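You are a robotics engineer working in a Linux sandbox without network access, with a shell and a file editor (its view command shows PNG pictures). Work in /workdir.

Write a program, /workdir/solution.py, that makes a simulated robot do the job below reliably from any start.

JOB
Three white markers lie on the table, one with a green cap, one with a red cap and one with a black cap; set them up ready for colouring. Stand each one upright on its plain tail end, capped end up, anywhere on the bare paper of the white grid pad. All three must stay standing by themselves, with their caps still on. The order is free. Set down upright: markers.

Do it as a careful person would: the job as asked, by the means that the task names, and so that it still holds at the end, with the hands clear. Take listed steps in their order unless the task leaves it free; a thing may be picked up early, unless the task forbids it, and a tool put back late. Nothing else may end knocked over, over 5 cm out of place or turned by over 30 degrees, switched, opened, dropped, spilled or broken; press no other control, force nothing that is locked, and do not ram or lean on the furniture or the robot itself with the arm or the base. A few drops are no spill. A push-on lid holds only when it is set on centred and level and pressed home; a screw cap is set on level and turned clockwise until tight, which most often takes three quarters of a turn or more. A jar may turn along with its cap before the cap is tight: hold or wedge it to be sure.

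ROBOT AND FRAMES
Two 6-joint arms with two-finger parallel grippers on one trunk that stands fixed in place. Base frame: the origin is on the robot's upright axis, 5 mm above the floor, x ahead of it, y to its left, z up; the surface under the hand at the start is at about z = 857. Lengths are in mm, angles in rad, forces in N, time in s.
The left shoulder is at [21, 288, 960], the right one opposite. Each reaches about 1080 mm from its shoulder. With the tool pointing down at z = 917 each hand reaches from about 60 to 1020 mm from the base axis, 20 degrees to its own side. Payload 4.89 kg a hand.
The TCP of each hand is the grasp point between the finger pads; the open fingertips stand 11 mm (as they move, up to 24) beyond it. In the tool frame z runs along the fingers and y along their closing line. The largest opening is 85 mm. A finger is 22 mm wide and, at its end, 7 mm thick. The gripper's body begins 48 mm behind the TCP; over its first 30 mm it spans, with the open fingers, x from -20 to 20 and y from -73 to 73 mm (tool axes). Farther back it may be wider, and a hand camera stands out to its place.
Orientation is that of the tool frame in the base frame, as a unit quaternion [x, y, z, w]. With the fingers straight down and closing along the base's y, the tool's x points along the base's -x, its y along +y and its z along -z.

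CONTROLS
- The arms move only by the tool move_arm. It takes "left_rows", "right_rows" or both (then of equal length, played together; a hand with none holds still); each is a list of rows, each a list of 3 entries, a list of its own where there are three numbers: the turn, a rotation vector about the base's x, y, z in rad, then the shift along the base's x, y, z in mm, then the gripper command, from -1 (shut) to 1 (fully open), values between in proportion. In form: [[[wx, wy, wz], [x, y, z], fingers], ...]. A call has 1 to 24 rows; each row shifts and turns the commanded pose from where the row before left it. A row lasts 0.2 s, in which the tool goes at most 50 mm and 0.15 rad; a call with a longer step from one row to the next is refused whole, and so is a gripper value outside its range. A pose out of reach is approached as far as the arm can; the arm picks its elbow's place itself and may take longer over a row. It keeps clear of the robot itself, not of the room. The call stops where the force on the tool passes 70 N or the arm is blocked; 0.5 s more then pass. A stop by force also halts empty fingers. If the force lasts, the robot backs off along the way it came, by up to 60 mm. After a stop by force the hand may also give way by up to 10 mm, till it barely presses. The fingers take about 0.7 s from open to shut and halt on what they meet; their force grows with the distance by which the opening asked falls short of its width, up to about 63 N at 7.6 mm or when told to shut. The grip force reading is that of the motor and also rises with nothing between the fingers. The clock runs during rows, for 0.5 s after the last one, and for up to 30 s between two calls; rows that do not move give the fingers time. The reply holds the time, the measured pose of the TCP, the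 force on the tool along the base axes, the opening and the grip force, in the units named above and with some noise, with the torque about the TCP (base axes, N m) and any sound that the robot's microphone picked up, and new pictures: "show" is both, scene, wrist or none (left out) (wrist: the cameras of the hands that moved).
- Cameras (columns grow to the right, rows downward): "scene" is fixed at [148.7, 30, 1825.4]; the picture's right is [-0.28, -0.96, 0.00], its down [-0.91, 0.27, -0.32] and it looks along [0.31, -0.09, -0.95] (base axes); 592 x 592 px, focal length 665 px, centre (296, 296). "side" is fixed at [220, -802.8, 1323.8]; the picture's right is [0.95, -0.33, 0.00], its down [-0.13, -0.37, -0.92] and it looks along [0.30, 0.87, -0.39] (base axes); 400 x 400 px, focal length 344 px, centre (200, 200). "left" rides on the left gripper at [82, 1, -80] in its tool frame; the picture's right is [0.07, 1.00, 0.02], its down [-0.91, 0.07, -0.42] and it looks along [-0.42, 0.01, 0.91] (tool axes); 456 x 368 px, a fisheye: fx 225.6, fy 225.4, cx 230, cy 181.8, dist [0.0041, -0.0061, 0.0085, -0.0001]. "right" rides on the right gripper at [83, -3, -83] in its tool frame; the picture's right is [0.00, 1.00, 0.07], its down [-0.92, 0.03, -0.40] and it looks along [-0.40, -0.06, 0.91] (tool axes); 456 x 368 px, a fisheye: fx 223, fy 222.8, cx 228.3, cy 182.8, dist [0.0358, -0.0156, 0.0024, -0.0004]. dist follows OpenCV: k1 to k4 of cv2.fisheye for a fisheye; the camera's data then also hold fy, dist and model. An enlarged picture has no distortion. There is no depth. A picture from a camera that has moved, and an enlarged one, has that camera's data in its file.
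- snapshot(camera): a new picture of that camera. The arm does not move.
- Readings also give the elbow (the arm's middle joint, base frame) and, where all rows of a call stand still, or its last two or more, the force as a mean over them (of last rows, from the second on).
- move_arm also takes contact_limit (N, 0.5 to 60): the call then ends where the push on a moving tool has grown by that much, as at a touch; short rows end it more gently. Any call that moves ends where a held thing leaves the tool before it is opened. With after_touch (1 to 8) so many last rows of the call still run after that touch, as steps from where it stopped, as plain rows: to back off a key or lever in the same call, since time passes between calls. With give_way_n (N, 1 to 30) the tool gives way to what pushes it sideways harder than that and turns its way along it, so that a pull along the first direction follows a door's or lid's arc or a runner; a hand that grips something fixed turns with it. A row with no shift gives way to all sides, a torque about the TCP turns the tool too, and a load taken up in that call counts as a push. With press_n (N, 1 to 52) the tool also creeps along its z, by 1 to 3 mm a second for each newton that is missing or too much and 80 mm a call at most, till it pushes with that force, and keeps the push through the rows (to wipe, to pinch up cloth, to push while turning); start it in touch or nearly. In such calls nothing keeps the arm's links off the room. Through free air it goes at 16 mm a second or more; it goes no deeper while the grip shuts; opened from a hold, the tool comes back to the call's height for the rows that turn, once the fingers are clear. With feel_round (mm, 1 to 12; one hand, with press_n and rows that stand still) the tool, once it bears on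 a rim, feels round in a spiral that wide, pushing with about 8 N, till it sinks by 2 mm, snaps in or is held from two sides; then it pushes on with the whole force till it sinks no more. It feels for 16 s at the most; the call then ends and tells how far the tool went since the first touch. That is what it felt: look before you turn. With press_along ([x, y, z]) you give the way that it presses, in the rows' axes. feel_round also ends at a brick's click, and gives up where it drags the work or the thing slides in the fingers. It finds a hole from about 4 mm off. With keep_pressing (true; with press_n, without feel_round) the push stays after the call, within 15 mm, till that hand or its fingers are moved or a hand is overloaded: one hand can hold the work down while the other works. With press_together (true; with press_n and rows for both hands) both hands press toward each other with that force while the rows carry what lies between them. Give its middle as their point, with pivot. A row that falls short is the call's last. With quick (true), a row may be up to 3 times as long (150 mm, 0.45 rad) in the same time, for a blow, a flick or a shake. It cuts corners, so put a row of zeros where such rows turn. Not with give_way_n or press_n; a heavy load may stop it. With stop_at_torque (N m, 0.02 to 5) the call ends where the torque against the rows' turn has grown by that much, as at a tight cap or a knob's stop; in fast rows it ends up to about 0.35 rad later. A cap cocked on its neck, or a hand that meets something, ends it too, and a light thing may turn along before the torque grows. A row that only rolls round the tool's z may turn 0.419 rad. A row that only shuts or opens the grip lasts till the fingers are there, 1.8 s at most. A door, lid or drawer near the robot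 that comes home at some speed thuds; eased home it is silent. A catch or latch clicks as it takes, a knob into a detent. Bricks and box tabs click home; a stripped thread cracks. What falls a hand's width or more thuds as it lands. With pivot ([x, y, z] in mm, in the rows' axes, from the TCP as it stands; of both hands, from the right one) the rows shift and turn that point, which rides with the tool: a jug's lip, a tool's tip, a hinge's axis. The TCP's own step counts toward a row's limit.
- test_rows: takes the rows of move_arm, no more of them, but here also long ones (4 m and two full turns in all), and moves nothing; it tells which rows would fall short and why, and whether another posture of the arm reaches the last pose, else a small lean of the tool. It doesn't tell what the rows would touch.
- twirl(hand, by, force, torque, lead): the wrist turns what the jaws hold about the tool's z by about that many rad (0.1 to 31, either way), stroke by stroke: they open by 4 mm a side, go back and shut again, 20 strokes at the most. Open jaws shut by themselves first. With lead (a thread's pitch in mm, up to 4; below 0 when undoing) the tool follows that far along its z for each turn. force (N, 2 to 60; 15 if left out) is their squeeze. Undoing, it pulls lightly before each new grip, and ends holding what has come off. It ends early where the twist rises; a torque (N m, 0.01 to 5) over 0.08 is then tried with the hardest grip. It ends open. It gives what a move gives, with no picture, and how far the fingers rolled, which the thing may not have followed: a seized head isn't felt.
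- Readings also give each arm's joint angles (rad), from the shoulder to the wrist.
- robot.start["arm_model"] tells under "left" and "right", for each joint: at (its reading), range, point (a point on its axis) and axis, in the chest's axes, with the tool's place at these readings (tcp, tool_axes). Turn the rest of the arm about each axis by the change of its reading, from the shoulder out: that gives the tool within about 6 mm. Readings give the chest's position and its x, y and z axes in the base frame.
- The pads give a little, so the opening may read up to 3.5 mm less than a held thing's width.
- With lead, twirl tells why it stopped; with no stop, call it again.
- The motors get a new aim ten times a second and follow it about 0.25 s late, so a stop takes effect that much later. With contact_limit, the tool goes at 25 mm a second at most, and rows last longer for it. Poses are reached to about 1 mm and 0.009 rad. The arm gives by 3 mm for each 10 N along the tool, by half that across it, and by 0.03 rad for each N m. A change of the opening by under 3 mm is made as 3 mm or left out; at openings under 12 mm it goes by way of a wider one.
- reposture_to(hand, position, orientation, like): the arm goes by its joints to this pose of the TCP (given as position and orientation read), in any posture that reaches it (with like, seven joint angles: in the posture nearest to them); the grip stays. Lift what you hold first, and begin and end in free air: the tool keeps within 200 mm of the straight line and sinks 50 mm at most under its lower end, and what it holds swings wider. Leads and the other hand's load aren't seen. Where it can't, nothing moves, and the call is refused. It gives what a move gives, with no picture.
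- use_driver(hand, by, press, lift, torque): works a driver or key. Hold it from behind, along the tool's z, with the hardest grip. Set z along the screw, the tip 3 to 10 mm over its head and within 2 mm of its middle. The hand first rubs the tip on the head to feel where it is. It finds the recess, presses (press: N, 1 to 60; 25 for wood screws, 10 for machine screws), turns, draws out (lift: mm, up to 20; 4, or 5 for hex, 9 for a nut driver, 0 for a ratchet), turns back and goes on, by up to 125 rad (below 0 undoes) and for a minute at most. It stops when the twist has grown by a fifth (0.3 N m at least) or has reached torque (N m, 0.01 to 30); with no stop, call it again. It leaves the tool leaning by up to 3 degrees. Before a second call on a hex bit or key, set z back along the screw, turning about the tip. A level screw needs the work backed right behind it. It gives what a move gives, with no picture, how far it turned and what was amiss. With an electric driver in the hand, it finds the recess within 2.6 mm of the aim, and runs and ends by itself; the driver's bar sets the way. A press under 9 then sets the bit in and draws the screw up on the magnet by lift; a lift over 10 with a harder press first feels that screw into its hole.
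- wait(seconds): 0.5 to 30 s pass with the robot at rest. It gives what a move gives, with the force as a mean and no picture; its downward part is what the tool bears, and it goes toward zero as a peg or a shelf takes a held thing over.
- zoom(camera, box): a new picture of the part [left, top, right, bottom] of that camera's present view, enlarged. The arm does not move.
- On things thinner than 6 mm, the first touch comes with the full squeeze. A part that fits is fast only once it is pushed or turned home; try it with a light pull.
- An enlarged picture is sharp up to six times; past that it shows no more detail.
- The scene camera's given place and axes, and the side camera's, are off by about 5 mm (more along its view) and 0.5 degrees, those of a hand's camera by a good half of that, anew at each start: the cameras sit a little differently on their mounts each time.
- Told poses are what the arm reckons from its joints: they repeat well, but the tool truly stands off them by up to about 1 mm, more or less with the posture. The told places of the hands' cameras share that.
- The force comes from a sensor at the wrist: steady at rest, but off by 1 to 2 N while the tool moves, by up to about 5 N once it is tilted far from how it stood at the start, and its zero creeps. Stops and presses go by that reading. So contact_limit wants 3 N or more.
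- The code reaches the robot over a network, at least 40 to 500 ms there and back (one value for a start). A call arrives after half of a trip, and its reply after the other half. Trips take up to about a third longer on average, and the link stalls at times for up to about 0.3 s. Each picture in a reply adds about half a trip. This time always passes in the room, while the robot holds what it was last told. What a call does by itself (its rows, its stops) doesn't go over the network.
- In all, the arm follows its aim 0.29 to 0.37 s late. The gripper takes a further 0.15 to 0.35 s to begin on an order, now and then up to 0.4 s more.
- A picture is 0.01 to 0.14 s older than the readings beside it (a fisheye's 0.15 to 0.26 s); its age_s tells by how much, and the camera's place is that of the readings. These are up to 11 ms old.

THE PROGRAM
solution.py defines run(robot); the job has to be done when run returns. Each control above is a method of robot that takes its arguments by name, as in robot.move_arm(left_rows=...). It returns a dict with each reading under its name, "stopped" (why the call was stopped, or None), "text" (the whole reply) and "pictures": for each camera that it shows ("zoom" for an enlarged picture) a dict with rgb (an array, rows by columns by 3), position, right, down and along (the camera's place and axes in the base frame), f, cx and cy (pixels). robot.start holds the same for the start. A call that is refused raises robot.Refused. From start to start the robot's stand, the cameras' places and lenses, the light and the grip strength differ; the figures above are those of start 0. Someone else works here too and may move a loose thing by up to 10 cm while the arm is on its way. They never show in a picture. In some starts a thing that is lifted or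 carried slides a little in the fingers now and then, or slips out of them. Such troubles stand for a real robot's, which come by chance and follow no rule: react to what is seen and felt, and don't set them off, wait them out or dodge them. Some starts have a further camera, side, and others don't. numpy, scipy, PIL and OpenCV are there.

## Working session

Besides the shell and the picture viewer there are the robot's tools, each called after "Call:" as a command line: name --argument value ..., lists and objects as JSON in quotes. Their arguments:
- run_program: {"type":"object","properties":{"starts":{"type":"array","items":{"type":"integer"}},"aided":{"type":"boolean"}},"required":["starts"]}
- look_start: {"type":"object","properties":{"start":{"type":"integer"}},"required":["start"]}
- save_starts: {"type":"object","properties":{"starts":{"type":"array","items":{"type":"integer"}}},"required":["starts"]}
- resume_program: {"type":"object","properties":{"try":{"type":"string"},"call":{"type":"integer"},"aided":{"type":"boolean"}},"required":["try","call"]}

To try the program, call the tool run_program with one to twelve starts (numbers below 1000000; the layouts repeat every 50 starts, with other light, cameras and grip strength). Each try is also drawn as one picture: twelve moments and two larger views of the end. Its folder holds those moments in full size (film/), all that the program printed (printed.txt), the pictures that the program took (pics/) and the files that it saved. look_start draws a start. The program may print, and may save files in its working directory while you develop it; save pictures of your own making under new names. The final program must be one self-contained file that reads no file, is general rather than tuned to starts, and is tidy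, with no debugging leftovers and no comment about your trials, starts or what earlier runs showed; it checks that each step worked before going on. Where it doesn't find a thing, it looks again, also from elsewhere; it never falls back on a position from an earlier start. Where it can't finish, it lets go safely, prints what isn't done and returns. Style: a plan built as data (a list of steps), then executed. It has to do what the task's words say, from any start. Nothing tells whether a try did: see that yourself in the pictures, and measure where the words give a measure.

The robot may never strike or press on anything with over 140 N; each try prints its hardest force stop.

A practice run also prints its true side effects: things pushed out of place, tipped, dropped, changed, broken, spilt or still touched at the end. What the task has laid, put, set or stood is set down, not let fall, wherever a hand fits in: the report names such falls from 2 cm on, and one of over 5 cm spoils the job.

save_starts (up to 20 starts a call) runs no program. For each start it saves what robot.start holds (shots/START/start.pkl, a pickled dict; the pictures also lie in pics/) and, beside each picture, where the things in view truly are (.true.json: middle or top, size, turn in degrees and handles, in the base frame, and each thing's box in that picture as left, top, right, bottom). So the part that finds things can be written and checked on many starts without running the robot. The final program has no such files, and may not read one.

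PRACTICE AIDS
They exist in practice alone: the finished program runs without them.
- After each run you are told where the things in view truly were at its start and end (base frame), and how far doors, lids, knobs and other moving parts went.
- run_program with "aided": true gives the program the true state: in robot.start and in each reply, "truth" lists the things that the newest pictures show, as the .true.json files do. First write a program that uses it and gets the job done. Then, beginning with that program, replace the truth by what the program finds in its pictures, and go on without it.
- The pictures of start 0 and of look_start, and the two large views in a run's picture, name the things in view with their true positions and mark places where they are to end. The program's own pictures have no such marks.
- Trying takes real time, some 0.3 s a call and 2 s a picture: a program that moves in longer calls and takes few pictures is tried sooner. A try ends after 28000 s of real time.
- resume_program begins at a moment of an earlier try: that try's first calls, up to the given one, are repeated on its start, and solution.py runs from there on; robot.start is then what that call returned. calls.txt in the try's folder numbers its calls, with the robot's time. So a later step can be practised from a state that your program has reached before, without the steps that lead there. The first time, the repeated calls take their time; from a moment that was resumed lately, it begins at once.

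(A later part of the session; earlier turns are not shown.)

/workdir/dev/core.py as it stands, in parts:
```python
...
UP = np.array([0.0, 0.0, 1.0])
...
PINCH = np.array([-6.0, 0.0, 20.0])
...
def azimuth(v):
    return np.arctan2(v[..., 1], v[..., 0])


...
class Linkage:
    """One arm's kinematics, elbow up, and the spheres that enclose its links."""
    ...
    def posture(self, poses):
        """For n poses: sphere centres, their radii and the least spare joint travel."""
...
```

Call:
run_program --starts '[1,2,5,6,25,31]' --aided true

```text
start 1: the program crashed; ended at 131 s after 82 calls; force stops 0; side effects: none; picture: runs/004_start1/film.png
truly, at the start (base frame, mm): green marker middle [442.0, -44.0, 763.0], turned 106.0 degrees; grid paper pad middle [739.0, -4.0, 760.0], turned -84.0 degrees; red marker middle [485.0, -207.0, 763.0], turned 84.0 degrees; black marker middle [427.0, 90.0, 763.0], turned 115.0 degrees; red marker cap middle [545.0, -217.0, 763.0], turned 87.0 degrees; black marker cap middle [484.0, 113.0, 763.0], turned 118.0 degrees; garden stamp case middle [649.0, 405.0, 762.0], turned -82.0 degrees; tea stamp case spine middle [798.0, 226.0, 770.0], turned to -0.0 degrees (shut 0.0, open 90.0); tea stamp case sleeve middle [806.0, 156.0, 777.0], turned to -0.0 degrees (shut 0.0, open 5.0); tea stamp case lid middle [806.0, 151.0, 775.0], turned to -0.0 degrees (shut 0.0, open 90.0); tea stamp case middle [806.0, 155.0, 766.0], turned -84.0 degrees; tumbler middle [534.0, -535.0, 801.0], turned -115.0 degrees; round greeting stamp middle [722.0, -463.0, 763.0], turned 96.0 degrees; garden stamp case spine middle [638.0, 486.0, 759.0], turned to 90.0 degrees (shut 0.0, open 90.0); stamp positioner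 lid middle [719.0, -479.0, 768.0], turned to -0.0 degrees (shut 0.0, open 174.0); stamp positioner middle [728.0, -478.0, 762.0], turned -84.0 degrees
truly, at the end (base frame, mm): green marker middle [653.0, -11.0, 831.0], turned 15.0 degrees; grid paper pad middle [739.0, -4.0, 760.0], turned -84.0 degrees; red marker middle [672.0, -180.0, 831.0], turned -45.0 degrees; black marker middle [636.0, 156.0, 831.0], turned 30.0 degrees; red marker cap middle [672.0, -180.0, 892.0], turned -45.0 degrees; green marker cap middle [653.0, -11.0, 892.0], turned 15.0 degrees; December stamp middle [794.0, -10.0, 767.0], turned -125.0 degrees; month stamp case spine middle [832.0, -92.0, 770.0], turned to -0.0 degrees (shut 0.0, open 90.0); November stamp middle [806.0, -18.0, 767.0], turned -125.0 degrees; sailboat stamp middle [814.0, -23.0, 773.0], turned 55.0 degrees; craft mat middle [836.0, -15.0, 757.0], turned -84.0 degrees; gift tag stamp middle [843.0, 12.0, 767.0], turned -125.0 degrees; season stamp sheet middle [872.0, -35.0, 774.0], turned 55.0 degrees; black marker cap middle [636.0, 156.0, 892.0], turned 30.0 degrees; month stamp case middle [873.0, -33.0, 774.0], turned 55.0 degrees; month stamp sheet middle [871.0, -35.0, 765.0], turned -125.0 degrees
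truly, parts that move: tea stamp case spine turns from 0 (shut) to 90 (open) degrees: -0 at the start, -0 to -0 on the way, -0 at the end; tea stamp case sleeve turns from 0 (shut) to 5 (open) degrees: -0 at the start, -0 to -0 on the way, -0 at the end; tea stamp case lid turns from 0 (shut) to 90 (open) degrees: -0 at the start, -0 to -0 on the way, -0 at the end; garden stamp case spine turns from 0 (shut) to 90 (open) degrees: 90 at the start, 90 to 90 on the way, 90 at the end; stamp positioner lid turns from 0 (shut) to 174 (open) degrees: -0 at the start, -0 to -0 on the way, -0 at the end; garden stamp case lid turns from 0 (shut) to 90 (open) degrees: 90 at the start, 90 to 90 on the way, 90 at the end; garden stamp case sleeve turns from 0 (shut) to 5 (open) degrees: -0 at the start, -0 to -0 on the way, -0 at the end; month stamp case spine turns from 0 (shut) to 90 (open) degrees: -0 at the start, -0 to -0 on the way, -0 at the end
lifted   t=109.8 tool [11. -0. 27.] tilt 90 z [791.0, 806.0] open 16.1 81.0 None
  turned   t=113.7 tool [10.  0. 27.] tilt 0 z [797.0, 936.0] open 16.1 80.5 None
  over     t=116.5 tool [11. -0. 27.] tilt 0 z [796.0, 936.0] open 16.1 80.8 None
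  low      t=119.0 tool [11.  0. 27.] tilt 0 z [773.0, 913.0] open 16.1 80.8 None
  down     t=123.5 tool [11.  0. 27.] tilt 0 z [762.0, 901.0] open 16.1 80.6 stopped in row 19 (right hand): the force on the tool changed by as mu
  open     t=127.1 tool [11.  0. 27.] tilt 0 z [762.0, 901.0] open 49.6 0.0 None
  SETBACK the arm fell short
time: 128.8
left_position: [453.6, 419.7, 1056.1]
left_orientation: [0.002, 1.0, 0.001, -0.001]
left_ft_force: [0.1, -0.2, 0.3]
left_torque: [0.01, 0.02, -0.01]
left_opening: 35.6
left_gripper_force: 0.2
left_joint angles: [-0.346, -0.274, 0.0, 2.026, 1.752, 1.574, -0.347]
left_elbow: [-46.1, 373.9, 1369.1]
right_position: [622.3, -130.1, 876.1]
right_orientation: [0.324, 0.778, -0.206, 0.497]
right_ft_force: [-2.0, 2.3, -2.0]
right_torque: [-0.44, -0.39, -0.1]
right_opening: 49.6
right_gripper_force: 0.1
right_joint angles: [0.606, 0.74, 0.0, 1.841, 2.948, 2.674, 1.168]
right_elbow: [290.9, -251.1, 1273.9]
right hand out of reach, approached as far as the arm can: row 4 (row 4: the arm would meet the robot's body; short by 14.0 mm and 0.0 rad)
right joints allow a turn about the tool's z of: [0.0, 0.0]
chest position: [-0.0, 0.2, 960.0]
chest axes: [[1.0, 0.0, 0.0], [0.0, 1.0, 0.0], [0.0, 0.0, 1.0]]
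  fail     t=128.8 tool [11. -0. 83.] tilt 0 z [762.0, 901.0] open 49.6 0.1 None
cpu 1.8
Traceback (most recent call last):
  File "solution.py", line 560, in run
    try: _run(p)
         ~~~~^^^
  File "solution.py", line 539, in run
    park(arm); survey()
    ~~~~^^^^^
  File "solution.py", line 496, in park
    def park(a): a.opening=PICK_OPENING; a.follow(overhead_way(a,park_pose(a,d),d))
                                         ~~~~~~~~^^^^^^^^^^^^^^^^^^^^^^^^^^^^^^^^^^
  File "solution.py", line 279, in follow
    self.move(*tool_frames(route([self.pose, *corners])), stride, **options)
    ~~~~~~~~~^^^^^^^^^^^^^^^^^^^^^^^^^^^^^^^^^^^^^^^^^^^^^^^^^^^^^^^^^^^^^^^
  File "solution.py", line 276, in move
    raise Setback(stopped)
<run_path>.Setback: the arm fell short

start 2: the program ran to its end; ended at 137 s after 87 calls; force stops 0; side effects: none; picture: runs/004_start2/film.png
truly, at the start (base frame, mm): green marker middle [480.0, -1.0, 786.0], turned -85.0 degrees; grid paper pad middle [756.0, 3.0, 783.0], turned -95.0 degrees; red marker middle [488.0, 148.0, 786.0], turned -102.0 degrees; black marker middle [461.0, -143.0, 786.0], turned 85.0 degrees; tumbler middle [555.0, 388.0, 826.0], turned -79.0 degrees; red marker cap middle [430.0, 164.0, 786.0], turned -99.0 degrees; black marker cap middle [521.0, -152.0, 786.0], turned 88.0 degrees; tea stamp case sleeve middle [852.0, 146.0, 800.0], turned to -0.0 degrees (shut 0.0, open 5.0); tea stamp case lid middle [852.0, 141.0, 798.0], turned to -0.0 degrees (shut 0.0, open 90.0); tea stamp case spine middle [859.0, 216.0, 793.0], turned to -0.0 degrees (shut 0.0, open 90.0); tea stamp case middle [852.0, 145.0, 789.0], turned -95.0 degrees; garden stamp case middle [747.0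, 422.0, 785.0], turned -94.0 degrees; green marker cap middle [419.0, -2.0, 786.0], turned -82.0 degrees; round greeting stamp middle [648.0, -444.0, 787.0], turned 85.0 degrees; sailboat stamp middle [826.0, -30.0, 796.0], turned 44.0 degrees; stamp positioner lid middle [643.0, -459.0, 791.0], turned to -0.0 degrees (shut 0.0, open 174.0)
truly, at the end (base frame, mm): green marker middle [671.0, -11.0, 855.0], turned 120.0 degrees; grid paper pad middle [756.0, 3.0, 783.0], turned -95.0 degrees; red marker middle [684.0, 158.0, 855.0], turned 30.0 degrees; black marker middle [654.0, -159.0, 855.0], turned -14.0 degrees; tumbler middle [555.0, 388.0, 826.0], turned -79.0 degrees; stamp positioner lid middle [643.0, -459.0, 791.0], turned to -0.0 degrees (shut 0.0, open 174.0); round greeting stamp middle [648.0, -444.0, 787.0], turned 85.0 degrees; stamp positioner middle [651.0, -460.0, 785.0], turned -95.0 degrees; black marker cap middle [654.0, -159.0, 915.0], turned -14.0 degrees; red ink pad lid middle [593.0, -621.0, 795.0], turned to -0.0 degrees (shut 0.0, open 118.0); red ink pad middle [594.0, -621.0, 786.0], turned -90.0 degrees; red marker cap middle [684.0, 158.0, 915.0], turned 30.0 degrees; garden stamp case middle [747.0, 422.0, 785.0], turned -94.0 degrees; black ink cube lid middle [701.0, -621.0, 798.0], turned -57.0 degrees; garden stamp case spine middle [753.0, 503.0, 782.0], turned to 90.0 degrees (shut 0.0, open 90.0); black ink cube middle [701.0, -621.0, 788.0], turned -57.0 degrees
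truly, parts that move: tea stamp case sleeve turns from 0 (shut) to 5 (open) degrees: -0 at the start, -0 to -0 on the way, -0 at the end; tea stamp case lid turns from 0 (shut) to 90 (open) degrees: -0 at the start, -0 to -0 on the way, -0 at the end; tea stamp case spine turns from 0 (shut) to 90 (open) degrees: -0 at the start, -0 to -0 on the way, -0 at the end; stamp positioner lid turns from 0 (shut) to 174 (open) degrees: -0 at the start, -0 to -0 on the way, -0 at the end; garden stamp case spine turns from 0 (shut) to 90 (open) degrees: 90 at the start, 90 to 90 on the way, 90 at the end; red ink pad lid turns from 0 (shut) to 118 (open) degrees: -0 at the start, -0 to -0 on the way, -0 at the end; month stamp case spine turns from 0 (shut) to 90 (open) degrees: -0 at the start, -0 to -0 on the way, -0 at the end; month stamp case sleeve turns from 0 (shut) to 5 (open) degrees: 0 at the start, 0 to 0 on the way, 0 at the end
z [779.0, 794.0] open 16.3 38.7 None
  lifted   t=24.7 tool [ 9.  0. 29.] tilt 90 z [813.0, 828.0] open 16.3 38.5 None
  turned   t=29.1 tool [10.  0. 29.] tilt 1 z [820.0, 960.0] open 16.3 38.2 None
  over     t=32.2 tool [10.  0. 29.] tilt 1 z [820.0, 959.0] open 16.3 38.6 None
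  low      t=34.3 tool [10.  0. 29.] tilt 1 z [797.0, 937.0] open 16.3 38.5 None
  down     t=38.7 tool [ 9.  0. 29.] tilt 1 z [785.0, 925.0] open 16.3 39.3 stopped in row 19 (right hand): the force on the tool changed by as mu
  open     t=42.1 tool [10. -1. 28.] tilt 0 z [785.0, 925.0] open 49.9 0.1 None
  back     t=43.7 tool [10. -1. 98.] tilt 0 z [785.0, 925.0] open 49.9 0.1 None
red near y 129 r l30 dir  30 s 158 cl16
  touch 0.5
  before   t=66.2 tool [ 9. -0. 29.] tilt 90 z [779.0, 794.0] open 36.0 0.2 None
  gripped  t=67.9 tool [ 9.  1. 29.] tilt 90 z [779.0, 794.0] open 16.3 39.2 None
  lifted   t=69.2 tool [ 9.  1. 29.] tilt 90 z [813.0, 828.0] open 16.3 38.8 None
  turned   t=74.7 tool [11. -0. 29.] tilt 0 z [819.0, 958.0] open 16.3 39.2 None
  over     t=78.3 tool [11. -0. 29.] tilt 0 z [818.0, 958.0] open 16.3 38.5 None
  low      t=80.3 tool [11.  0. 29.] tilt 0 z [796.0, 935.0] open 16.3 38.8 None
  down     t=84.3 tool [11. -0. 29.] tilt 0 z [785.0, 925.0] open 16.1 38.5 stopped in row 17 (right hand): the force on the tool changed by as mu
  open     t=87.6 tool [11. -0. 29.] tilt 0 z [785.0, 925.0] open 49.9 0.1 None
  back     t=89.1 tool [ 9.  1. 98.] tilt 0 z [785.0, 925.0] open 49.9 0.1 None
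black far  y-133 l l30 dir -15 s-158 cl20
  touch 0.5
  before   t=108.5 tool [ 9.  0. 29.] tilt 90 z [779.0, 794.0] open 36.5 0.1 None
  gripped  t=110.4 tool [ 9.  0. 29.] tilt 90 z [779.0, 794.0] open 16.3 39.0 None
  lifted   t=111.7 tool [ 9. -0. 29.] tilt 90 z [814.0, 828.0] open 16.3 38.7 None
  turned   t=115.4 tool [10.  0. 28.] tilt 1 z [821.0, 961.0] open 16.3 39.3 None
  over     t=118.6 tool [ 9. -1. 28.] tilt 1 z [820.0, 959.0] open 16.3 39.1 None
  low      t=120.6 tool [10. -1. 28.] tilt 1 z [797.0, 936.0] open 16.3 38.9 None
  down     t=125.0 tool [10. -1. 28.] tilt 1 z [785.0, 925.0] open 16.3 38.9 stopped in row 19 (left hand): the force on the tool changed by as muc
  open     t=128.7 tool [10. -1. 27.] tilt 0 z [785.0, 925.0] open 49.9 0.1 None
  back     t=130.2 tool [12. -2. 96.] tilt 0 z [785.0, 925.0] open 49.9 0.1 None
RESULT {'green': (0, [671.0, -11.0, 855.0]), 'red': (0, [684.0, 158.0, 855.0]), 'black': (0, [654.0, -159.0, 855.0])}
cpu 1.9

start 5: the program ran to its end; ended at 114 s after 85 calls; force stops 0; side effects: none; picture: runs/004_start5/film.png
truly, at the start (base frame, mm): green marker middle [613.0, -147.0, 763.0], turned 108.0 degrees; grid paper pad middle [838.0, 19.0, 760.0], turned -84.0 degrees; red marker middle [590.0, -45.0, 763.0], turned 81.0 degrees; black marker middle [589.0, 100.0, 763.0], turned 106.0 degrees; tumbler middle [597.0, -278.0, 802.0], turned 139.0 degrees; garden stamp case middle [761.0, 379.0, 762.0], turned -83.0 degrees; green marker cap middle [664.0, -134.0, 763.0], turned 111.0 degrees; garden stamp case spine middle [752.0, 450.0, 760.0], turned to 90.0 degrees (shut 0.0, open 90.0); red marker cap middle [642.0, -56.0, 763.0], turned 85.0 degrees; garden stamp case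 sleeve middle [744.0, 519.0, 759.0], turned to -0.0 degrees (shut 0.0, open 5.0); garden stamp case lid middle [743.0, 524.0, 761.0], turned to 90.0 degrees (shut 0.0, open 90.0); black marker cap middle [641.0, 112.0, 763.0], turned 109.0 degrees; round greeting stamp middle [820.0, -383.0, 763.0], turned 96.0 degrees; stamp positioner lid middle [818.0, -398.0, 767.0], turned to -0.0 degrees (shut 0.0, open 174.0); desk mat middle [863.0, 461.0, 757.0], turned -84.0 degrees; stamp positioner middle [825.0, -397.0, 762.0], turned -84.0 degrees
truly, at the end (base frame, mm): green marker middle [781.0, -136.0, 824.0], turned -14.0 degrees; grid paper pad middle [838.0, 19.0, 760.0], turned -84.0 degrees; red marker middle [768.0, -25.0, 824.0], turned -14.0 degrees; black marker middle [750.0, 142.0, 824.0], turned 46.0 degrees; tumbler middle [597.0, -278.0, 802.0], turned 139.0 degrees; garden stamp case spine middle [752.0, 450.0, 760.0], turned to 90.0 degrees (shut 0.0, open 90.0); garden stamp case lid middle [743.0, 524.0, 761.0], turned to 90.0 degrees (shut 0.0, open 90.0); garden stamp case sleeve middle [744.0, 519.0, 759.0], turned to -0.0 degrees (shut 0.0, open 5.0); garden stamp case middle [761.0, 379.0, 762.0], turned -83.0 degrees; black marker cap middle [750.0, 142.0, 877.0], turned 46.0 degrees
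truly, parts that move: garden stamp case spine turns from 0 (shut) to 90 (open) degrees: 90 at the start, 90 to 90 on the way, 90 at the end; garden stamp case sleeve turns from 0 (shut) to 5 (open) degrees: -0 at the start, -0 to -0 on the way, -0 at the end; garden stamp case lid turns from 0 (shut) to 90 (open) degrees: 90 at the start, 90 to 90 on the way, 90 at the end; stamp positioner lid turns from 0 (shut) to 174 (open) degrees: -0 at the start, -0 to -0 on the way, -0 at the end; red ink pad lid turns from 0 (shut) to 118 (open) degrees: -0 at the start, -0 to -0 on the way, -0 at the end; month stamp case spine turns from 0 (shut) to 90 (open) degrees: -0 at the start, -0 to -0 on the way, -0 at the end; tea stamp case lid turns from 0 (shut) to 90 (open) degrees: -0 at the start, -0 to -0 on the way, -0 at the end; tea stamp case sleeve turns from 0 (shut) to 5 (open) degrees: -0 at the start, -0 to -0 on the way, -0 at the end
90 z [756.0, 769.0] open 13.9 75.6 None
  lifted   t=19.8 tool [ 6. -0. 29.] tilt 90 z [790.0, 803.0] open 13.9 75.6 None
  turned   t=23.5 tool [ 7. -1. 28.] tilt 0 z [797.0, 919.0] open 13.9 76.1 None
  over     t=26.2 tool [ 7. -0. 29.] tilt 0 z [796.0, 919.0] open 13.9 75.6 None
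  low      t=27.9 tool [ 8. -0. 28.] tilt 0 z [773.0, 896.0] open 13.9 75.3 None
  down     t=32.0 tool [ 7. -0. 28.] tilt 0 z [762.0, 885.0] open 13.9 75.4 stopped in row 18 (right hand): the force on the tool changed by as mu
  open     t=35.1 tool [ 7. -0. 28.] tilt 0 z [762.0, 885.0] open 49.6 0.0 None
  back     t=36.5 tool [ 7.  0. 97.] tilt 0 z [762.0, 885.0] open 49.6 0.1 None
green far  y-162 r l40 dir -15 s-136 cl0.81
  touch 1.3
  before   t=52.8 tool [ 5.  1. 32.] tilt 90 z [756.0, 769.0] open 35.5 0.0 None
  gripped  t=54.5 tool [ 5. -0. 32.] tilt 90 z [756.0, 769.0] open 13.9 75.5 None
  lifted   t=55.7 tool [ 5. -0. 32.] tilt 90 z [789.0, 802.0] open 13.9 75.7 None
  turned   t=59.4 tool [ 6.  0. 32.] tilt 0 z [797.0, 919.0] open 13.9 75.2 None
  over     t=62.1 tool [ 6. -0. 32.] tilt 0 z [796.0, 918.0] open 13.9 75.4 None
  low      t=63.9 tool [ 6.  0. 32.] tilt 0 z [773.0, 896.0] open 13.9 75.7 None
  down     t=67.9 tool [ 6. -0. 31.] tilt 0 z [762.0, 885.0] open 13.9 75.7 stopped in row 17 (right hand): the force on the tool changed by as mu
  open     t=71.0 tool [ 6.  0. 32.] tilt 0 z [762.0, 885.0] open 49.6 0.0 None
  back     t=72.4 tool [  5.   0. 100.] tilt 0 z [762.0, 885.0] open 49.6 0.1 None
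black far  y  86 l l30 dir  45 s 140 
  touch 0.9
  before   t=88.5 tool [ 7.  0. 29.] tilt 90 z [756.0, 769.0] open 36.7 0.1 None
  gripped  t=90.4 tool [ 7.  0. 29.] tilt 90 z [756.0, 769.0] open 14.5 76.0 None
  lifted   t=91.6 tool [ 7.  0. 29.] tilt 90 z [791.0, 804.0] open 14.5 76.0 None
  turned   t=95.3 tool [ 7. -0. 29.] tilt 1 z [796.0, 919.0] open 14.5 75.8 None
  over     t=97.9 tool [ 8.  1. 29.] tilt 1 z [796.0, 919.0] open 13.9 75.6 None
  low      t=99.7 tool [ 8.  0. 29.] tilt 1 z [773.0, 896.0] open 13.9 75.6 None
  down     t=103.7 tool [ 8.  1. 29.] tilt 1 z [762.0, 885.0] open 13.9 76.0 stopped in row 17 (left hand): the force on the tool changed by as muc
  open     t=107.0 tool [ 8.  1. 29.] tilt 0 z [762.0, 885.0] open 49.6 0.1 None
  back     t=108.5 tool [ 7.  2. 98.] tilt 0 z [762.0, 885.0] open 49.6 0.0 None
RESULT {'green': (0, [781.0, -136.0, 824.0]), 'red': (0, [768.0, -25.0, 824.0]), 'black': (0, [750.0, 142.0, 824.0])}
cpu 1.8

start 6: the program ran to its end; ended at 156 s after 107 calls; force stops 0; side effects: none; picture: runs/004_start6/film.png
truly, at the start (base frame, mm): green marker middle [383.0, 22.0, 705.0], turned -87.0 degrees; grid paper pad middle [638.0, 86.0, 702.0], turned -85.0 degrees; red marker middle [382.0, 182.0, 705.0], turned 75.0 degrees; black marker middle [390.0, -83.0, 705.0], turned -67.0 degrees; garden stamp case middle [562.0, 463.0, 704.0], turned -84.0 degrees; tea stamp case spine middle [696.0, 296.0, 712.0], turned to -0.0 degrees (shut 0.0, open 90.0); garden stamp case spine middle [554.0, 536.0, 702.0], turned to 90.0 degrees (shut 0.0, open 90.0); tea stamp case sleeve middle [701.0, 231.0, 718.0], turned to -0.0 degrees (shut 0.0, open 5.0); tea stamp case lid middle [702.0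, 227.0, 716.0], turned to -0.0 degrees (shut 0.0, open 90.0); tea stamp case middle [701.0, 230.0, 708.0], turned -85.0 degrees; month stamp case spine middle [721.0, 4.0, 712.0], turned to -0.0 degrees (shut 0.0, open 90.0); red marker cap middle [435.0, 165.0, 705.0], turned 78.0 degrees; desk mat middle [669.0, 546.0, 700.0], turned -85.0 degrees; moth stamp middle [726.0, 489.0, 702.0], turned -87.0 degrees; garden stamp case sleeve middle [545.0, 609.0, 701.0], turned to -0.0 degrees (shut 0.0, open 5.0); garden stamp case lid middle [545.0, 613.0, 703.0], turned to 90.0 degrees (shut 0.0, open 90.0)
truly, at the end (base frame, mm): green marker middle [565.0, 60.0, 768.0], turned 31.0 degrees; grid paper pad middle [638.0, 86.0, 702.0], turned -85.0 degrees; red marker middle [552.0, 215.0, 768.0], turned 46.0 degrees; black marker middle [577.0, -79.0, 768.0], turned -30.0 degrees; red marker cap middle [552.0, 215.0, 824.0], turned 46.0 degrees; garden stamp case middle [562.0, 463.0, 704.0], turned -84.0 degrees; red ink pad lid middle [587.0, -500.0, 713.0], turned to -0.0 degrees (shut 0.0, open 118.0); red ink pad middle [588.0, -500.0, 705.0], turned -87.0 degrees; garden stamp case spine middle [554.0, 536.0, 702.0], turned to 90.0 degrees (shut 0.0, open 90.0); stamp positioner lid middle [611.0, -348.0, 710.0], turned to -0.0 degrees (shut 0.0, open 174.0); round greeting stamp middle [614.0, -333.0, 706.0], turned 95.0 degrees; stamp positioner middle [619.0, -347.0, 704.0], turned -85.0 degrees; garden stamp case sleeve middle [545.0, 609.0, 701.0], turned to -0.0 degrees (shut 0.0, open 5.0); garden stamp case lid middle [545.0, 613.0, 703.0], turned to 90.0 degrees (shut 0.0, open 90.0); black ink cube lid middle [718.0, -455.0, 716.0], turned -77.0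 degrees; desk mat middle [669.0, 546.0, 700.0], turned -85.0 degrees
truly, parts that move: tea stamp case spine turns from 0 (shut) to 90 (open) degrees: -0 at the start, -0 to -0 on the way, -0 at the end; garden stamp case spine turns from 0 (shut) to 90 (open) degrees: 90 at the start, 90 to 90 on the way, 90 at the end; tea stamp case sleeve turns from 0 (shut) to 5 (open) degrees: -0 at the start, -0 to -0 on the way, -0 at the end; tea stamp case lid turns from 0 (shut) to 90 (open) degrees: -0 at the start, -0 to -0 on the way, -0 at the end; month stamp case spine turns from 0 (shut) to 90 (open) degrees: -0 at the start, -0 to -0 on the way, -0 at the end; garden stamp case sleeve turns from 0 (shut) to 5 (open) degrees: -0 at the start, -0 to -0 on the way, -0 at the end; garden stamp case lid turns from 0 (shut) to 90 (open) degrees: 90 at the start, 90 to 90 on the way, 90 at the end; stamp positioner lid turns from 0 (shut) to 174 (open) degrees: -0 at the start, -0 to -0 on the way, -0 at the end
.0] open 14.8 43.0 None
  lifted   t=50.3 tool [ 6.  1. 29.] tilt 90 z [732.0, 746.0] open 14.8 42.9 None
  turned   t=57.9 tool [ 9. -1. 29.] tilt 2 z [738.0, 866.0] open 14.8 42.9 None
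  over     t=61.0 tool [ 8. -1. 29.] tilt 2 z [738.0, 866.0] open 14.8 42.9 None
  low      t=62.9 tool [ 8. -1. 30.] tilt 2 z [715.0, 843.0] open 14.8 43.1 None
  down     t=66.7 tool [ 9. -1. 30.] tilt 2 z [704.0, 832.0] open 14.8 42.9 stopped in row 16 (left hand): the force on the tool changed by as muc
  open     t=70.1 tool [ 9. -1. 31.] tilt 0 z [704.0, 832.0] open 49.7 0.1 None
  back     t=71.6 tool [ 8. -2. 99.] tilt 0 z [704.0, 832.0] open 49.7 0.0 None
black near y -61 l l35 dir -30 s -75 cl-9.2 tr19
  touch 0.8
  before   t=91.6 tool [ 6.  1. 31.] tilt 90 z [699.0, 712.0] open 35.6 0.0 None
  gripped  t=93.5 tool [ 6.  0. 31.] tilt 90 z [699.0, 712.0] open 14.8 42.3 None
  lifted   t=94.7 tool [ 6.  1. 30.] tilt 90 z [731.0, 745.0] open 14.8 42.9 None
  turned   t=100.2 tool [ 9. -2. 33.] tilt 2 z [736.0, 864.0] open 14.8 43.1 None
  over     t=103.4 tool [ 8. -0. 33.] tilt 2 z [735.0, 864.0] open 14.8 43.3 None
  low      t=105.2 tool [ 9. -1. 32.] tilt 2 z [713.0, 841.0] open 14.8 42.5 None
  down     t=108.7 tool [ 9. -1. 33.] tilt 2 z [704.0, 833.0] open 14.8 42.8 stopped in row 14 (left hand): the force on the tool changed by as muc
  open     t=112.0 tool [ 7. -1. 35.] tilt 0 z [704.0, 832.0] open 49.7 0.0 None
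  back     t=113.6 tool [  5.  -3. 102.] tilt 0 z [704.0, 832.0] open 49.7 0.0 None
red far  y 202 l l30 dir  45 s 214 
  touch 0.1
  before   t=129.7 tool [ 8. -0. 30.] tilt 90 z [699.0, 712.0] open 35.6 0.0 None
  gripped  t=131.8 tool [ 8. -0. 30.] tilt 90 z [699.0, 712.0] open 14.8 42.9 None
  lifted   t=133.0 tool [ 8. -0. 30.] tilt 88 z [730.0, 747.0] open 14.8 27.0 None
  turned   t=137.4 tool [10. -1. 30.] tilt 2 z [736.0, 864.0] open 14.8 42.5 None
  over     t=140.1 tool [10. -0. 30.] tilt 1 z [736.0, 864.0] open 14.8 43.0 None
  low      t=142.0 tool [10. -1. 30.] tilt 1 z [713.0, 841.0] open 14.8 42.9 None
  down     t=145.5 tool [10. -1. 30.] tilt 2 z [704.0, 832.0] open 14.8 42.7 stopped in row 15 (left hand): the force on the tool changed by as muc
  open     t=148.9 tool [ 9. -2. 31.] tilt 0 z [704.0, 832.0] open 49.7 0.2 None
  back     t=150.4 tool [  7.  -2. 101.] tilt 0 z [704.0, 832.0] open 49.7 0.1 None
RESULT {'green': (0, [565.0, 60.0, 768.0]), 'red': (0, [552.0, 215.0, 768.0]), 'black': (0, [577.0, -79.0, 768.0])}
cpu 2.4

start 25: the program ran to its end; ended at 132 s after 87 calls; force stops 0; side effects: none; picture: runs/004_start25/film.png
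truly, at the start (base frame, mm): green marker middle [369.0, 31.0, 668.0], turned -72.0 degrees; grid paper pad middle [601.0, 70.0, 665.0], turned -85.0 degrees; red marker middle [344.0, 147.0, 668.0], turned 80.0 degrees; black marker middle [365.0, -131.0, 668.0], turned -96.0 degrees; tea stamp case sleeve middle [662.0, 208.0, 680.0], turned to -0.0 degrees (shut 0.0, open 5.0); tea stamp case lid middle [663.0, 204.0, 678.0], turned to -0.0 degrees (shut 0.0, open 90.0); tea stamp case spine middle [657.0, 270.0, 673.0], turned to -0.0 degrees (shut 0.0, open 90.0); tea stamp case middle [662.0, 207.0, 670.0], turned -85.0 degrees; test print card middle [747.0, -332.0, 661.0], its own corners [[676.0, -310.0, 661.0], [710.0, -397.0, 661.0], [818.0, -354.0, 661.0], [783.0, -267.0, 661.0]], 100% lying open; round greeting stamp middle [577.0, -332.0, 668.0], turned 95.0 degrees; stamp positioner lid middle [575.0, -346.0, 672.0], turned to -0.0 degrees (shut 0.0, open 174.0); stamp positioner middle [582.0, -346.0, 666.0], turned -85.0 degrees; sponge middle [876.0, -353.0, 676.0]; black ink cube lid middle [703.0, -447.0, 678.0], turned -101.0 degrees; red marker cap middle [396.0, 135.0, 668.0], turned 85.0 degrees; gift tag stamp middle [692.0, 82.0, 671.0], turned -126.0 degrees
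truly, at the end (base frame, mm): green marker middle [530.0, 45.0, 727.0], turned -90.0 degrees; grid paper pad middle [601.0, 70.0, 665.0], turned -85.0 degrees; red marker middle [514.0, 213.0, 727.0], turned 45.0 degrees; black marker middle [525.0, -104.0, 727.0], turned -135.0 degrees; red marker cap middle [514.0, 213.0, 780.0], turned 45.0 degrees; garden stamp case middle [529.0, 430.0, 666.0], turned -84.0 degrees; red ink pad lid middle [555.0, -494.0, 675.0], turned to -0.0 degrees (shut 0.0, open 118.0); garden stamp case spine middle [522.0, 500.0, 664.0], turned to 90.0 degrees (shut 0.0, open 90.0); red ink pad middle [556.0, -494.0, 667.0], turned -76.0 degrees; stamp positioner lid middle [575.0, -346.0, 672.0], turned to -0.0 degrees (shut 0.0, open 174.0); round greeting stamp middle [577.0, -332.0, 668.0], turned 95.0 degrees; stamp positioner middle [582.0, -346.0, 666.0], turned -85.0 degrees; garden stamp case sleeve middle [514.0, 570.0, 663.0], turned to -0.0 degrees (shut 0.0, open 5.0); garden stamp case lid middle [513.0, 574.0, 665.0], turned to 90.0 degrees (shut 0.0, open 90.0); blue ink pad lid middle [578.0, -597.0, 675.0], turned to -0.0 degrees (shut 0.0, open 118.0); desk mat middle [632.0, 510.0, 662.0], turned -85.0 degrees
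truly, parts that move: tea stamp case sleeve turns from 0 (shut) to 5 (open) degrees: -0 at the start, -0 to -0 on the way, -0 at the end; tea stamp case lid turns from 0 (shut) to 90 (open) degrees: -0 at the start, -0 to -0 on the way, -0 at the end; tea stamp case spine turns from 0 (shut) to 90 (open) degrees: -0 at the start, -0 to -0 on the way, -0 at the end; stamp positioner lid turns from 0 (shut) to 174 (open) degrees: -0 at the start, -0 to -0 on the way, -0 at the end; garden stamp case spine turns from 0 (shut) to 90 (open) degrees: 90 at the start, 90 to 90 on the way, 90 at the end; garden stamp case sleeve turns from 0 (shut) to 5 (open) degrees: -0 at the start, -0 to -0 on the way, -0 at the end; garden stamp case lid turns from 0 (shut) to 90 (open) degrees: 90 at the start, 90 to 90 on the way, 90 at the end; month stamp case spine turns from 0 (shut) to 90 (open) degrees: -0 at the start, -0 to -0 on the way, -0 at the end
0] open 14.1 88.6 None
  lifted   t=24.0 tool [ 6.  1. 28.] tilt 90 z [696.0, 709.0] open 14.1 88.3 None
  turned   t=28.4 tool [ 6.  0. 28.] tilt 0 z [702.0, 824.0] open 14.1 88.7 None
  over     t=31.5 tool [ 6.  0. 27.] tilt 0 z [702.0, 824.0] open 14.1 88.4 None
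  low      t=33.4 tool [ 6.  1. 28.] tilt 0 z [679.0, 801.0] open 14.1 88.8 None
  down     t=38.0 tool [ 7.  1. 28.] tilt 0 z [666.0, 789.0] open 14.1 89.3 stopped in row 19 (left hand): the force on the tool changed by as muc
  open     t=41.1 tool [ 7.  0. 27.] tilt 0 z [666.0, 789.0] open 49.6 0.1 None
  back     t=42.7 tool [ 8.  2. 98.] tilt 0 z [666.0, 789.0] open 49.6 0.1 None
red far  y 161 l l30 dir  45 s 211 
  touch -0.2
  before   t=59.7 tool [ 7.  1. 28.] tilt 90 z [661.0, 674.0] open 35.5 0.0 None
  gripped  t=61.8 tool [ 7.  1. 28.] tilt 90 z [661.0, 674.0] open 14.1 89.0 None
  lifted   t=63.0 tool [ 7.  0. 28.] tilt 90 z [696.0, 709.0] open 14.1 89.2 None
  turned   t=67.3 tool [ 7. -0. 29.] tilt 0 z [701.0, 823.0] open 14.1 88.5 None
  over     t=70.1 tool [ 7. -0. 29.] tilt 0 z [701.0, 823.0] open 14.1 88.2 None
  low      t=72.0 tool [ 7. -1. 29.] tilt 0 z [678.0, 800.0] open 14.1 89.1 None
  down     t=76.1 tool [ 7. -1. 29.] tilt 0 z [666.0, 789.0] open 14.1 88.4 stopped in row 18 (left hand): the force on the tool changed by as muc
  open     t=79.3 tool [ 7.  1. 29.] tilt 0 z [666.0, 789.0] open 49.6 0.1 None
  back     t=80.8 tool [ 7.  1. 98.] tilt 0 z [666.0, 789.0] open 49.6 0.0 None
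black near y-140 l l25 dir-135 s-104 ta7.2 cl-16 tr26 st19
  touch -0.2
  before   t=102.0 tool [ 8.  0. 26.] tilt 90 z [661.0, 674.0] open 35.5 0.1 None
  gripped  t=103.9 tool [ 8.  0. 26.] tilt 90 z [661.0, 674.0] open 14.4 88.9 None
  lifted   t=105.1 tool [ 8.  0. 27.] tilt 90 z [696.0, 709.0] open 14.4 88.4 None
  turned   t=109.5 tool [ 7.  1. 26.] tilt 1 z [702.0, 824.0] open 14.4 88.4 None
  over     t=112.6 tool [ 8.  0. 26.] tilt 0 z [702.0, 824.0] open 14.4 88.3 None
  low      t=114.5 tool [ 7.  0. 26.] tilt 0 z [679.0, 801.0] open 14.4 89.2 None
  down     t=119.1 tool [ 7.  0. 27.] tilt 0 z [666.0, 789.0] open 14.4 88.9 stopped in row 20 (left hand): the force on the tool changed by as muc
  open     t=122.2 tool [ 8.  1. 26.] tilt 0 z [666.0, 789.0] open 49.6 0.0 None
  back     t=123.8 tool [ 9.  2. 95.] tilt 0 z [666.0, 789.0] open 49.6 0.1 None
RESULT {'green': (0, [530.0, 45.0, 727.0]), 'red': (0, [514.0, 213.0, 727.0]), 'black': (0, [525.0, -104.0, 727.0])}
cpu 2.0

start 31: the program crashed; ended at 64 s after 49 calls; force stops 0; side effects: the hand isn't clear of marker black; picture: runs/004_start31/film.png
truly, at the start (base frame, mm): green marker middle [337.0, 142.0, 711.0], turned -93.0 degrees; grid paper pad middle [594.0, 8.0, 708.0], turned -91.0 degrees; red marker middle [333.0, -146.0, 711.0], turned -98.0 degrees; black marker middle [339.0, 5.0, 711.0], turned 96.0 degrees; tea stamp case spine middle [672.0, 208.0, 717.0], turned to -0.0 degrees (shut 0.0, open 90.0); tea stamp case sleeve middle [671.0, 144.0, 724.0], turned to -0.0 degrees (shut 0.0, open 5.0); tea stamp case lid middle [671.0, 140.0, 722.0], turned to -0.0 degrees (shut 0.0, open 90.0); tea stamp case middle [671.0, 143.0, 713.0], turned -91.0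 degrees; garden stamp case middle [557.0, 386.0, 710.0], turned -89.0 degrees; month stamp case spine middle [668.0, -81.0, 717.0], turned to -0.0 degrees (shut 0.0, open 90.0); gift tag stamp middle [690.0, 11.0, 714.0], turned -132.0 degrees; sailboat stamp middle [660.0, -17.0, 720.0], turned 48.0 degrees; moth stamp middle [721.0, 396.0, 708.0], turned -93.0 degrees; craft mat middle [681.0, -13.0, 705.0], turned -91.0 degrees; apple stamp middle [700.0, -52.0, 720.0], turned 48.0 degrees; kite stamp middle [735.0, -84.0, 720.0], turned 48.0 degrees
truly, at the end (base frame, mm): green marker middle [337.0, 142.0, 711.0], turned -93.0 degrees; grid paper pad middle [639.0, 10.0, 708.0], turned -90.0 degrees; red marker middle [333.0, -146.0, 711.0], turned -98.0 degrees; black marker middle [518.0, 29.0, 773.0], turned 30.0 degrees; black marker cap middle [518.0, 29.0, 828.0], turned 30.0 degrees; December stamp middle [687.0, -1.0, 714.0], turned -131.0 degrees; craft mat middle [682.0, -13.0, 705.0], turned -91.0 degrees; November stamp middle [697.0, -10.0, 714.0], turned -131.0 degrees; large saying stamp middle [669.0, 132.0, 714.0], turned -90.0 degrees; teaspoon stamp middle [695.0, 114.0, 714.0], turned -90.0 degrees; month stamp case spine middle [714.0, -79.0, 717.0], turned to -0.0 degrees (shut 0.0, open 90.0); gift tag stamp middle [733.0, 14.0, 714.0], turned -131.0 degrees; plain teacup stamp middle [715.0, 109.0, 714.0], turned -90.0 degrees; biscuit stamp middle [669.0, 188.0, 714.0], turned -90.0 degrees; tea stamp case lid middle [714.0, 142.0, 722.0], turned to -0.0 degrees (shut 0.0, open 90.0); green marker cap middle [283.0, 149.0, 711.0], turned -90.0 degrees
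truly, parts that move: tea stamp case spine turns from 0 (shut) to 90 (open) degrees: -0 at the start, -0 to -0 on the way, -0 at the end; tea stamp case sleeve turns from 0 (shut) to 5 (open) degrees: -0 at the start, -0 to -0 on the way, -0 at the end; tea stamp case lid turns from 0 (shut) to 90 (open) degrees: -0 at the start, -0 to -0 on the way, -0 at the end; month stamp case spine turns from 0 (shut) to 90 (open) degrees: -0 at the start, -0 to -0 on the way, -0 at the end; garden stamp case spine turns from 0 (shut) to 90 (open) degrees: 90 at the start, 90 to 90 on the way, 90 at the end; stamp positioner lid turns from 0 (shut) to 174 (open) degrees: -0 at the start, -0 to -0 on the way, -0 at the end; red ink pad lid turns from 0 (shut) to 118 (open) degrees: -0 at the start, -0 to -0 on the way, -0 at the end; garden stamp case lid turns from 0 (shut) to 90 (open) degrees: 90 at the start, 90 to 90 on the way, 90 at the end
14.8 94.6 None
  lifted   t=47.1 tool [ 8. -0. 27.] tilt 90 z [744.0, 758.0] open 14.8 94.6 None
  turned   t=50.8 tool [ 8. -0. 27.] tilt 0 z [744.0, 871.0] open 14.8 94.7 None
  over     t=52.3 tool [ 9. -0. 27.] tilt 0 z [743.0, 870.0] open 14.8 94.8 None
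  low      t=54.1 tool [ 9. -0. 27.] tilt 0 z [721.0, 847.0] open 14.8 94.7 None
  down     t=58.1 tool [ 9.  0. 27.] tilt 0 z [710.0, 836.0] open 14.8 94.5 stopped in row 17 (left hand): the force on the tool changed by as muc
  open     t=61.4 tool [ 9.  0. 27.] tilt 0 z [710.0, 836.0] open 50.1 0.0 None
  SETBACK the arm fell short
time: 62.3
left_position: [493.3, 14.7, 795.6]
left_orientation: [-0.218, 0.814, 0.14, 0.52]
left_ft_force: [0.2, 0.4, 2.7]
left_torque: [-0.26, 0.31, 0.01]
left_opening: 50.1
left_gripper_force: 0.0
left_joint angles: [0.892, 0.869, 0.0, 1.922, 3.108, 2.683, 1.216]
left_elbow: [258.0, 163.1, 1234.1]
left hand out of reach, approached as far as the arm can: row 1 (row 1: the arm would meet the robot's body; short by 10.0 mm and 0.0 rad)
right_position: [453.8, -419.8, 1003.8]
right_orientation: [0.0, 1.0, 0.0, 0.0]
right_ft_force: [-0.1, 0.5, -0.3]
right_torque: [-0.06, 0.0, 0.0]
right_opening: 36.4
right_gripper_force: 0.0
right_joint angles: [-0.347, -0.239, 0.0, 2.14, 1.901, 1.571, -0.346]
right_elbow: [-32.1, -378.9, 1373.1]
left joints allow a turn about the tool's z of: [0.0, 0.0]
chest position: [-0.1, 0.0, 959.9]
chest axes: [[1.0, 0.0, 0.0001], [0.0, 1.0, 0.0], [-0.0001, 0.0, 1.0]]
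  fail     t=62.3 tool [ 9. -0. 35.] tilt 0 z [710.0, 836.0] open 50.1 0.0 None
cpu 1.2
Traceback (most recent call last):
  File "solution.py", line 560, in run
    try: _run(p)
         ~~~~^^^
  File "solution.py", line 539, in run
    park(arm); survey()
    ~~~~^^^^^
  File "solution.py", line 496, in park
    def park(a): a.opening=PICK_OPENING; a.follow(overhead_way(a,park_pose(a,d),d))
                                         ~~~~~~~~^^^^^^^^^^^^^^^^^^^^^^^^^^^^^^^^^^
  File "solution.py", line 279, in follow
    self.move(*tool_frames(route([self.pose, *corners])), stride, **options)
    ~~~~~~~~~^^^^^^^^^^^^^^^^^^^^^^^^^^^^^^^^^^^^^^^^^^^^^^^^^^^^^^^^^^^^^^^
  File "solution.py", line 276, in move
    raise Setback(stopped)
<run_path>.Setback: the arm fell short
```

```bash
cd /workdir; for s in 1 6 31; do echo == $s; grep -v -e '^left' -e '^right' -e '^chest' runs/004_start$s/printed.txt | head -14 | cut -c1-120; done; cd dev; cat > selfc.py <<'E'
from core import *
import pickle,glob,sys
def pose5(r,h):
    R=Rotation.from_quat(r[h+'_orientation']).as_matrix(); p=np.array(r[h+'_position'])+R@PINCH
    s=np.cross(UP,R[:,1]); return np.array([*p,azimuth(s),np.arctan2(R[:,2]@s,-R[2,2])])
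for f in sorted(glob.glob('../runs/004_*/log.pkl')):
    log=pickle.load(open(f,'rb')); s=log[0][2]; print(f)
    pad=None
    for i,(n,k,r) in enumerate(log):
        if n=='test_rows': print('   test',r['text'][:170])
        for t in r.get('truth',[]):
            if t['name']=='grid paper pad':
                if pad and t['centre']!=pad: print('  PAD moved at call',i,n,k.get('_stack'),r.get('time'),t['centre'],r.get('left_position'),r.get('right_position'))
                pad=t['centre']
        if n=='move_arm' and 'set_fingers' in k['_stack']:
            h='left' if 'left_rows' in k else 'right'
            if r[h+'_opening']<45: continue
            c,rad,sp=Linkage(s,h).posture(pose5(r,h)[None]); c=c[0]
            A=[*range(8),13,14,15]; B=range(18,26)
            g=cdist(c[A],c[B])-rad[A][:,None]-rad[B]
            print('  ',h,r[h+'_joint angles'],np.round(g.min(1)),r.get(h+" joints allow a turn about the tool's z of"))
E
python3 selfc.py | uniq -c | cut -c1-220
```

```text
== 1
green far  y -60 l l30 dir  15 s -13 
  touch -0.5
  before   t=18.8 tool [ 9. -0. 28.] tilt 90 z [756.0, 770.0] open 36.3 0.1 None
  gripped  t=21.2 tool [ 9.  1. 28.] tilt 90 z [756.0, 770.0] open 16.1 80.3 None
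  lifted   t=22.8 tool [ 9.  1. 28.] tilt 90 z [791.0, 806.0] open 16.1 80.6 None
  turned   t=26.6 tool [ 9.  1. 28.] tilt 0 z [797.0, 937.0] open 16.1 80.8 None
  over     t=29.9 tool [ 9.  0. 29.] tilt 0 z [797.0, 937.0] open 16.1 80.2 None
  low      t=32.4 tool [ 8.  0. 28.] tilt 0 z [775.0, 914.0] open 16.1 81.0 None
  down     t=37.1 tool [10.  0. 28.] tilt 0 z [762.0, 901.0] open 16.1 80.5 stopped in row 20 (left hand): the force on 
  open     t=40.5 tool [ 9.  1. 28.] tilt 0 z [762.0, 901.0] open 49.6 0.0 None
  back     t=42.2 tool [11.  2. 98.] tilt 0 z [762.0, 901.0] open 49.6 0.0 None
black far  y  64 r l30 dir  30 s 155 
  touch -0.6
  before   t=62.6 tool [10.  0. 29.] tilt 90 z [756.0, 770.0] open 36.3 0.1 None
== 6
green near y  22 l l30 dir -90 s  41 
  touch 0.8
  before   t=20.7 tool [ 8.  1. 30.] tilt 90 z [699.0, 712.0] open 36.4 0.2 None
  gripped  t=22.6 tool [ 7.  1. 30.] tilt 90 z [699.0, 712.0] open 14.8 43.1 None
  lifted   t=23.8 tool [ 8.  1. 29.] tilt 90 z [732.0, 745.0] open 14.8 42.7 None
  SETBACK stopped in row 12 (left hand): the held thing left the tool; the commanded pose is now the measured one
time: 26.7
heard: thud
stopped in row 12 (left hand): the held thing left the tool; the commanded pose is now the measured one
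  fail     t=26.7 tool [ 44.   1. 101.] tilt 90 z [699.0, 712.0] open 0.0 31.5 stopped in row 12 (left hand): the held t
green near y  78 l l30 dir  30 s  60 
  touch 0.6
  before   t=47.2 tool [ 7.  0. 29.] tilt 90 z [699.0, 712.0] open 36.0 0.0 None
  gripped  t=49.1 tool [ 6.  1. 29.] tilt 90 z [699.0, 712.0] open 14.8 43.0 None
== 31
black far  y   2 l l35 dir  30 s   9 
  touch 0.1
  before   t=17.8 tool [ 8.  0. 30.] tilt 90 z [704.0, 718.0] open 36.4 0.1 None
  gripped  t=19.8 tool [ 8. -1. 30.] tilt 90 z [704.0, 718.0] open 14.8 94.8 None
  lifted   t=20.9 tool [ 8. -0. 30.] tilt 90 z [739.0, 752.0] open 14.8 95.0 None
  turned   t=24.6 tool [38.  0. 53.] tilt 3 z [705.0, 832.0] open 12.3 17.2 None
  over     t=27.3 tool [41.  3. 47.] tilt 11 z [706.0, 833.0] open 12.9 95.0 None
  SETBACK stopped in row 1 (left hand): the force on the tool changed by as much as was asked; the commanded pose now li
time: 28.6
stopped in row 1 (left hand): the force on the tool changed by as much as was asked; the commanded pose now lies on the 
  fail     t=28.6 tool [42.  3. 47.] tilt 11 z [706.0, 833.0] open 12.9 94.6 stopped in row 1 (left hand): the force on 
black far  y  10 l l25 dir  30 s  29 cl-27
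  touch 5.7
  before   t=43.9 tool [ 8. -0. 27.] tilt 90 z [710.0, 723.0] open 36.1 0.1 None
      1 ../runs/004_start1/log.pkl
      1    test every row is in reach
      1    left [0.705, 0.862, 0.0, 1.721, 3.358, 2.365, 0.623] [126. 153.  98. 137.  62. 131.  46. 117.  69.  59.  82.] [3.665, -2.443]
      1    test every row is in reach
      1    right [0.656, 0.894, 0.0, 1.719, 3.658, 1.682, 0.07] [211. 201. 186. 171. 165. 138. 145. 115.  85.  80. 124.] [2.967, -3.142]
      1    test every row is in reach
      1    right [0.522, 0.822, 0.0, 1.815, 3.149, 2.637, 1.005] [121.  93. 106.  66. 102.  30.  94.  15.  74.  60.  51.] [1.92, -4.014]
      1 ../runs/004_start2/log.pkl
      1    test every row is in reach
      1    right [0.103, 0.841, 0.0, 1.227, 1.452, 0.66, -2.3] [251. 263. 219. 237. 184. 215. 158. 192. 182. 160. 132.] [5.236, -0.698]
      1    test every row is in reach
      1    right [0.613, 0.89, 0.0, 1.611, 3.547, 1.646, 0.047] [214. 203. 188. 174. 167. 141. 146. 118.  87.  82. 126.] [2.967, -2.967]
      1    test every row is in reach
      1    left [0.737, 0.901, 0.0, 1.588, 3.487, 1.981, 0.253] [177. 194. 149. 170. 114. 151.  94. 132.  74.  68. 108.] [3.316, -2.793]
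      1 ../runs/004_start25/log.pkl
      1    test every row is in reach
      1    left [0.024, 0.815, 0.0, 2.161, 3.011, 0.525, -1.525] [267. 255. 241. 224. 218. 188. 194. 162. 160. 145. 151.] [1.396, -4.538]
      1    test every row is in reach
      1    left [0.618, 0.878, 0.0, 2.189, 3.349, 2.597, 1.243] [ 98. 125.  71. 110.  36. 105.  22.  96.  90.  72.  42.] [4.189, -1.745]
      1    test every row is in reach
      1    left [0.323, 1.007, 0.0, 1.326, 1.562, 0.625, -2.442] [264. 253. 238. 221. 215. 186. 192. 160. 188. 165. 129.] [0.524, -5.411]
      1 ../runs/004_start31/log.pkl
      1    test every row is in reach
      1   PAD moved at call 18 move_arm ['track', 'move', 'follow', 'run', 'run', '<module>', '_run_code'] 27.3 [639.0, 10.0, 708.0] [498.5, 0.1, 830.7] [454.0, -419.8, 1003.7]
      1    test every row is in reach
      1    left [0.88, 0.881, 0.0, 1.918, 3.142, 2.679, 1.19] [ 90. 117.  62. 102.  27.  98.  12.  90.  82.  66.  42.] [4.189, -1.745]
      1 ../runs/004_start5/log.pkl
      1    test every row is in reach
      1    right [0.548, 0.967, 0.0, 1.527, 3.368, 2.243, 0.483] [168. 141. 152. 114. 139.  78. 121.  61.  69.  60.  92.] [2.443, -3.491]
      1    test every row is in reach
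      1    right [0.356, 0.808, 0.0, 1.716, 3.297, 2.028, 0.428] [192. 170. 169. 142. 151. 106. 132.  87.  80.  71. 102.] [2.618, -3.491]
      1    test every row is in reach
      1    left [0.501, 0.902, 0.0, 1.543, 2.896, 2.553, 1.042] [103. 130.  75. 115.  39. 110.  24. 101.  81.  66.  53.] [4.014, -1.92]
      1 ../runs/004_start6/log.pkl
      2    test every row is in reach
      1    left [0.763, 0.864, 0.0, 1.927, 3.243, 2.555, 1.044] [102. 130.  75. 115.  39. 110.  24. 101.  81.  66.  53.] [4.014, -1.92]
      1    test every row is in reach
      1    left [0.604, 0.88, 0.0, 1.998, 3.833, 1.637, 0.045] [204. 214. 174. 189. 142. 168. 118. 147.  88.  82. 127.] [2.967, -2.967]
      1    test every row is in reach
      1    left [0.569, 0.78, 0.0, 2.154, 3.29, 2.576, 1.161] [100. 127.  73. 112.  37. 107.  22.  98.  86.  70.  46.] [4.189, -1.92]
```

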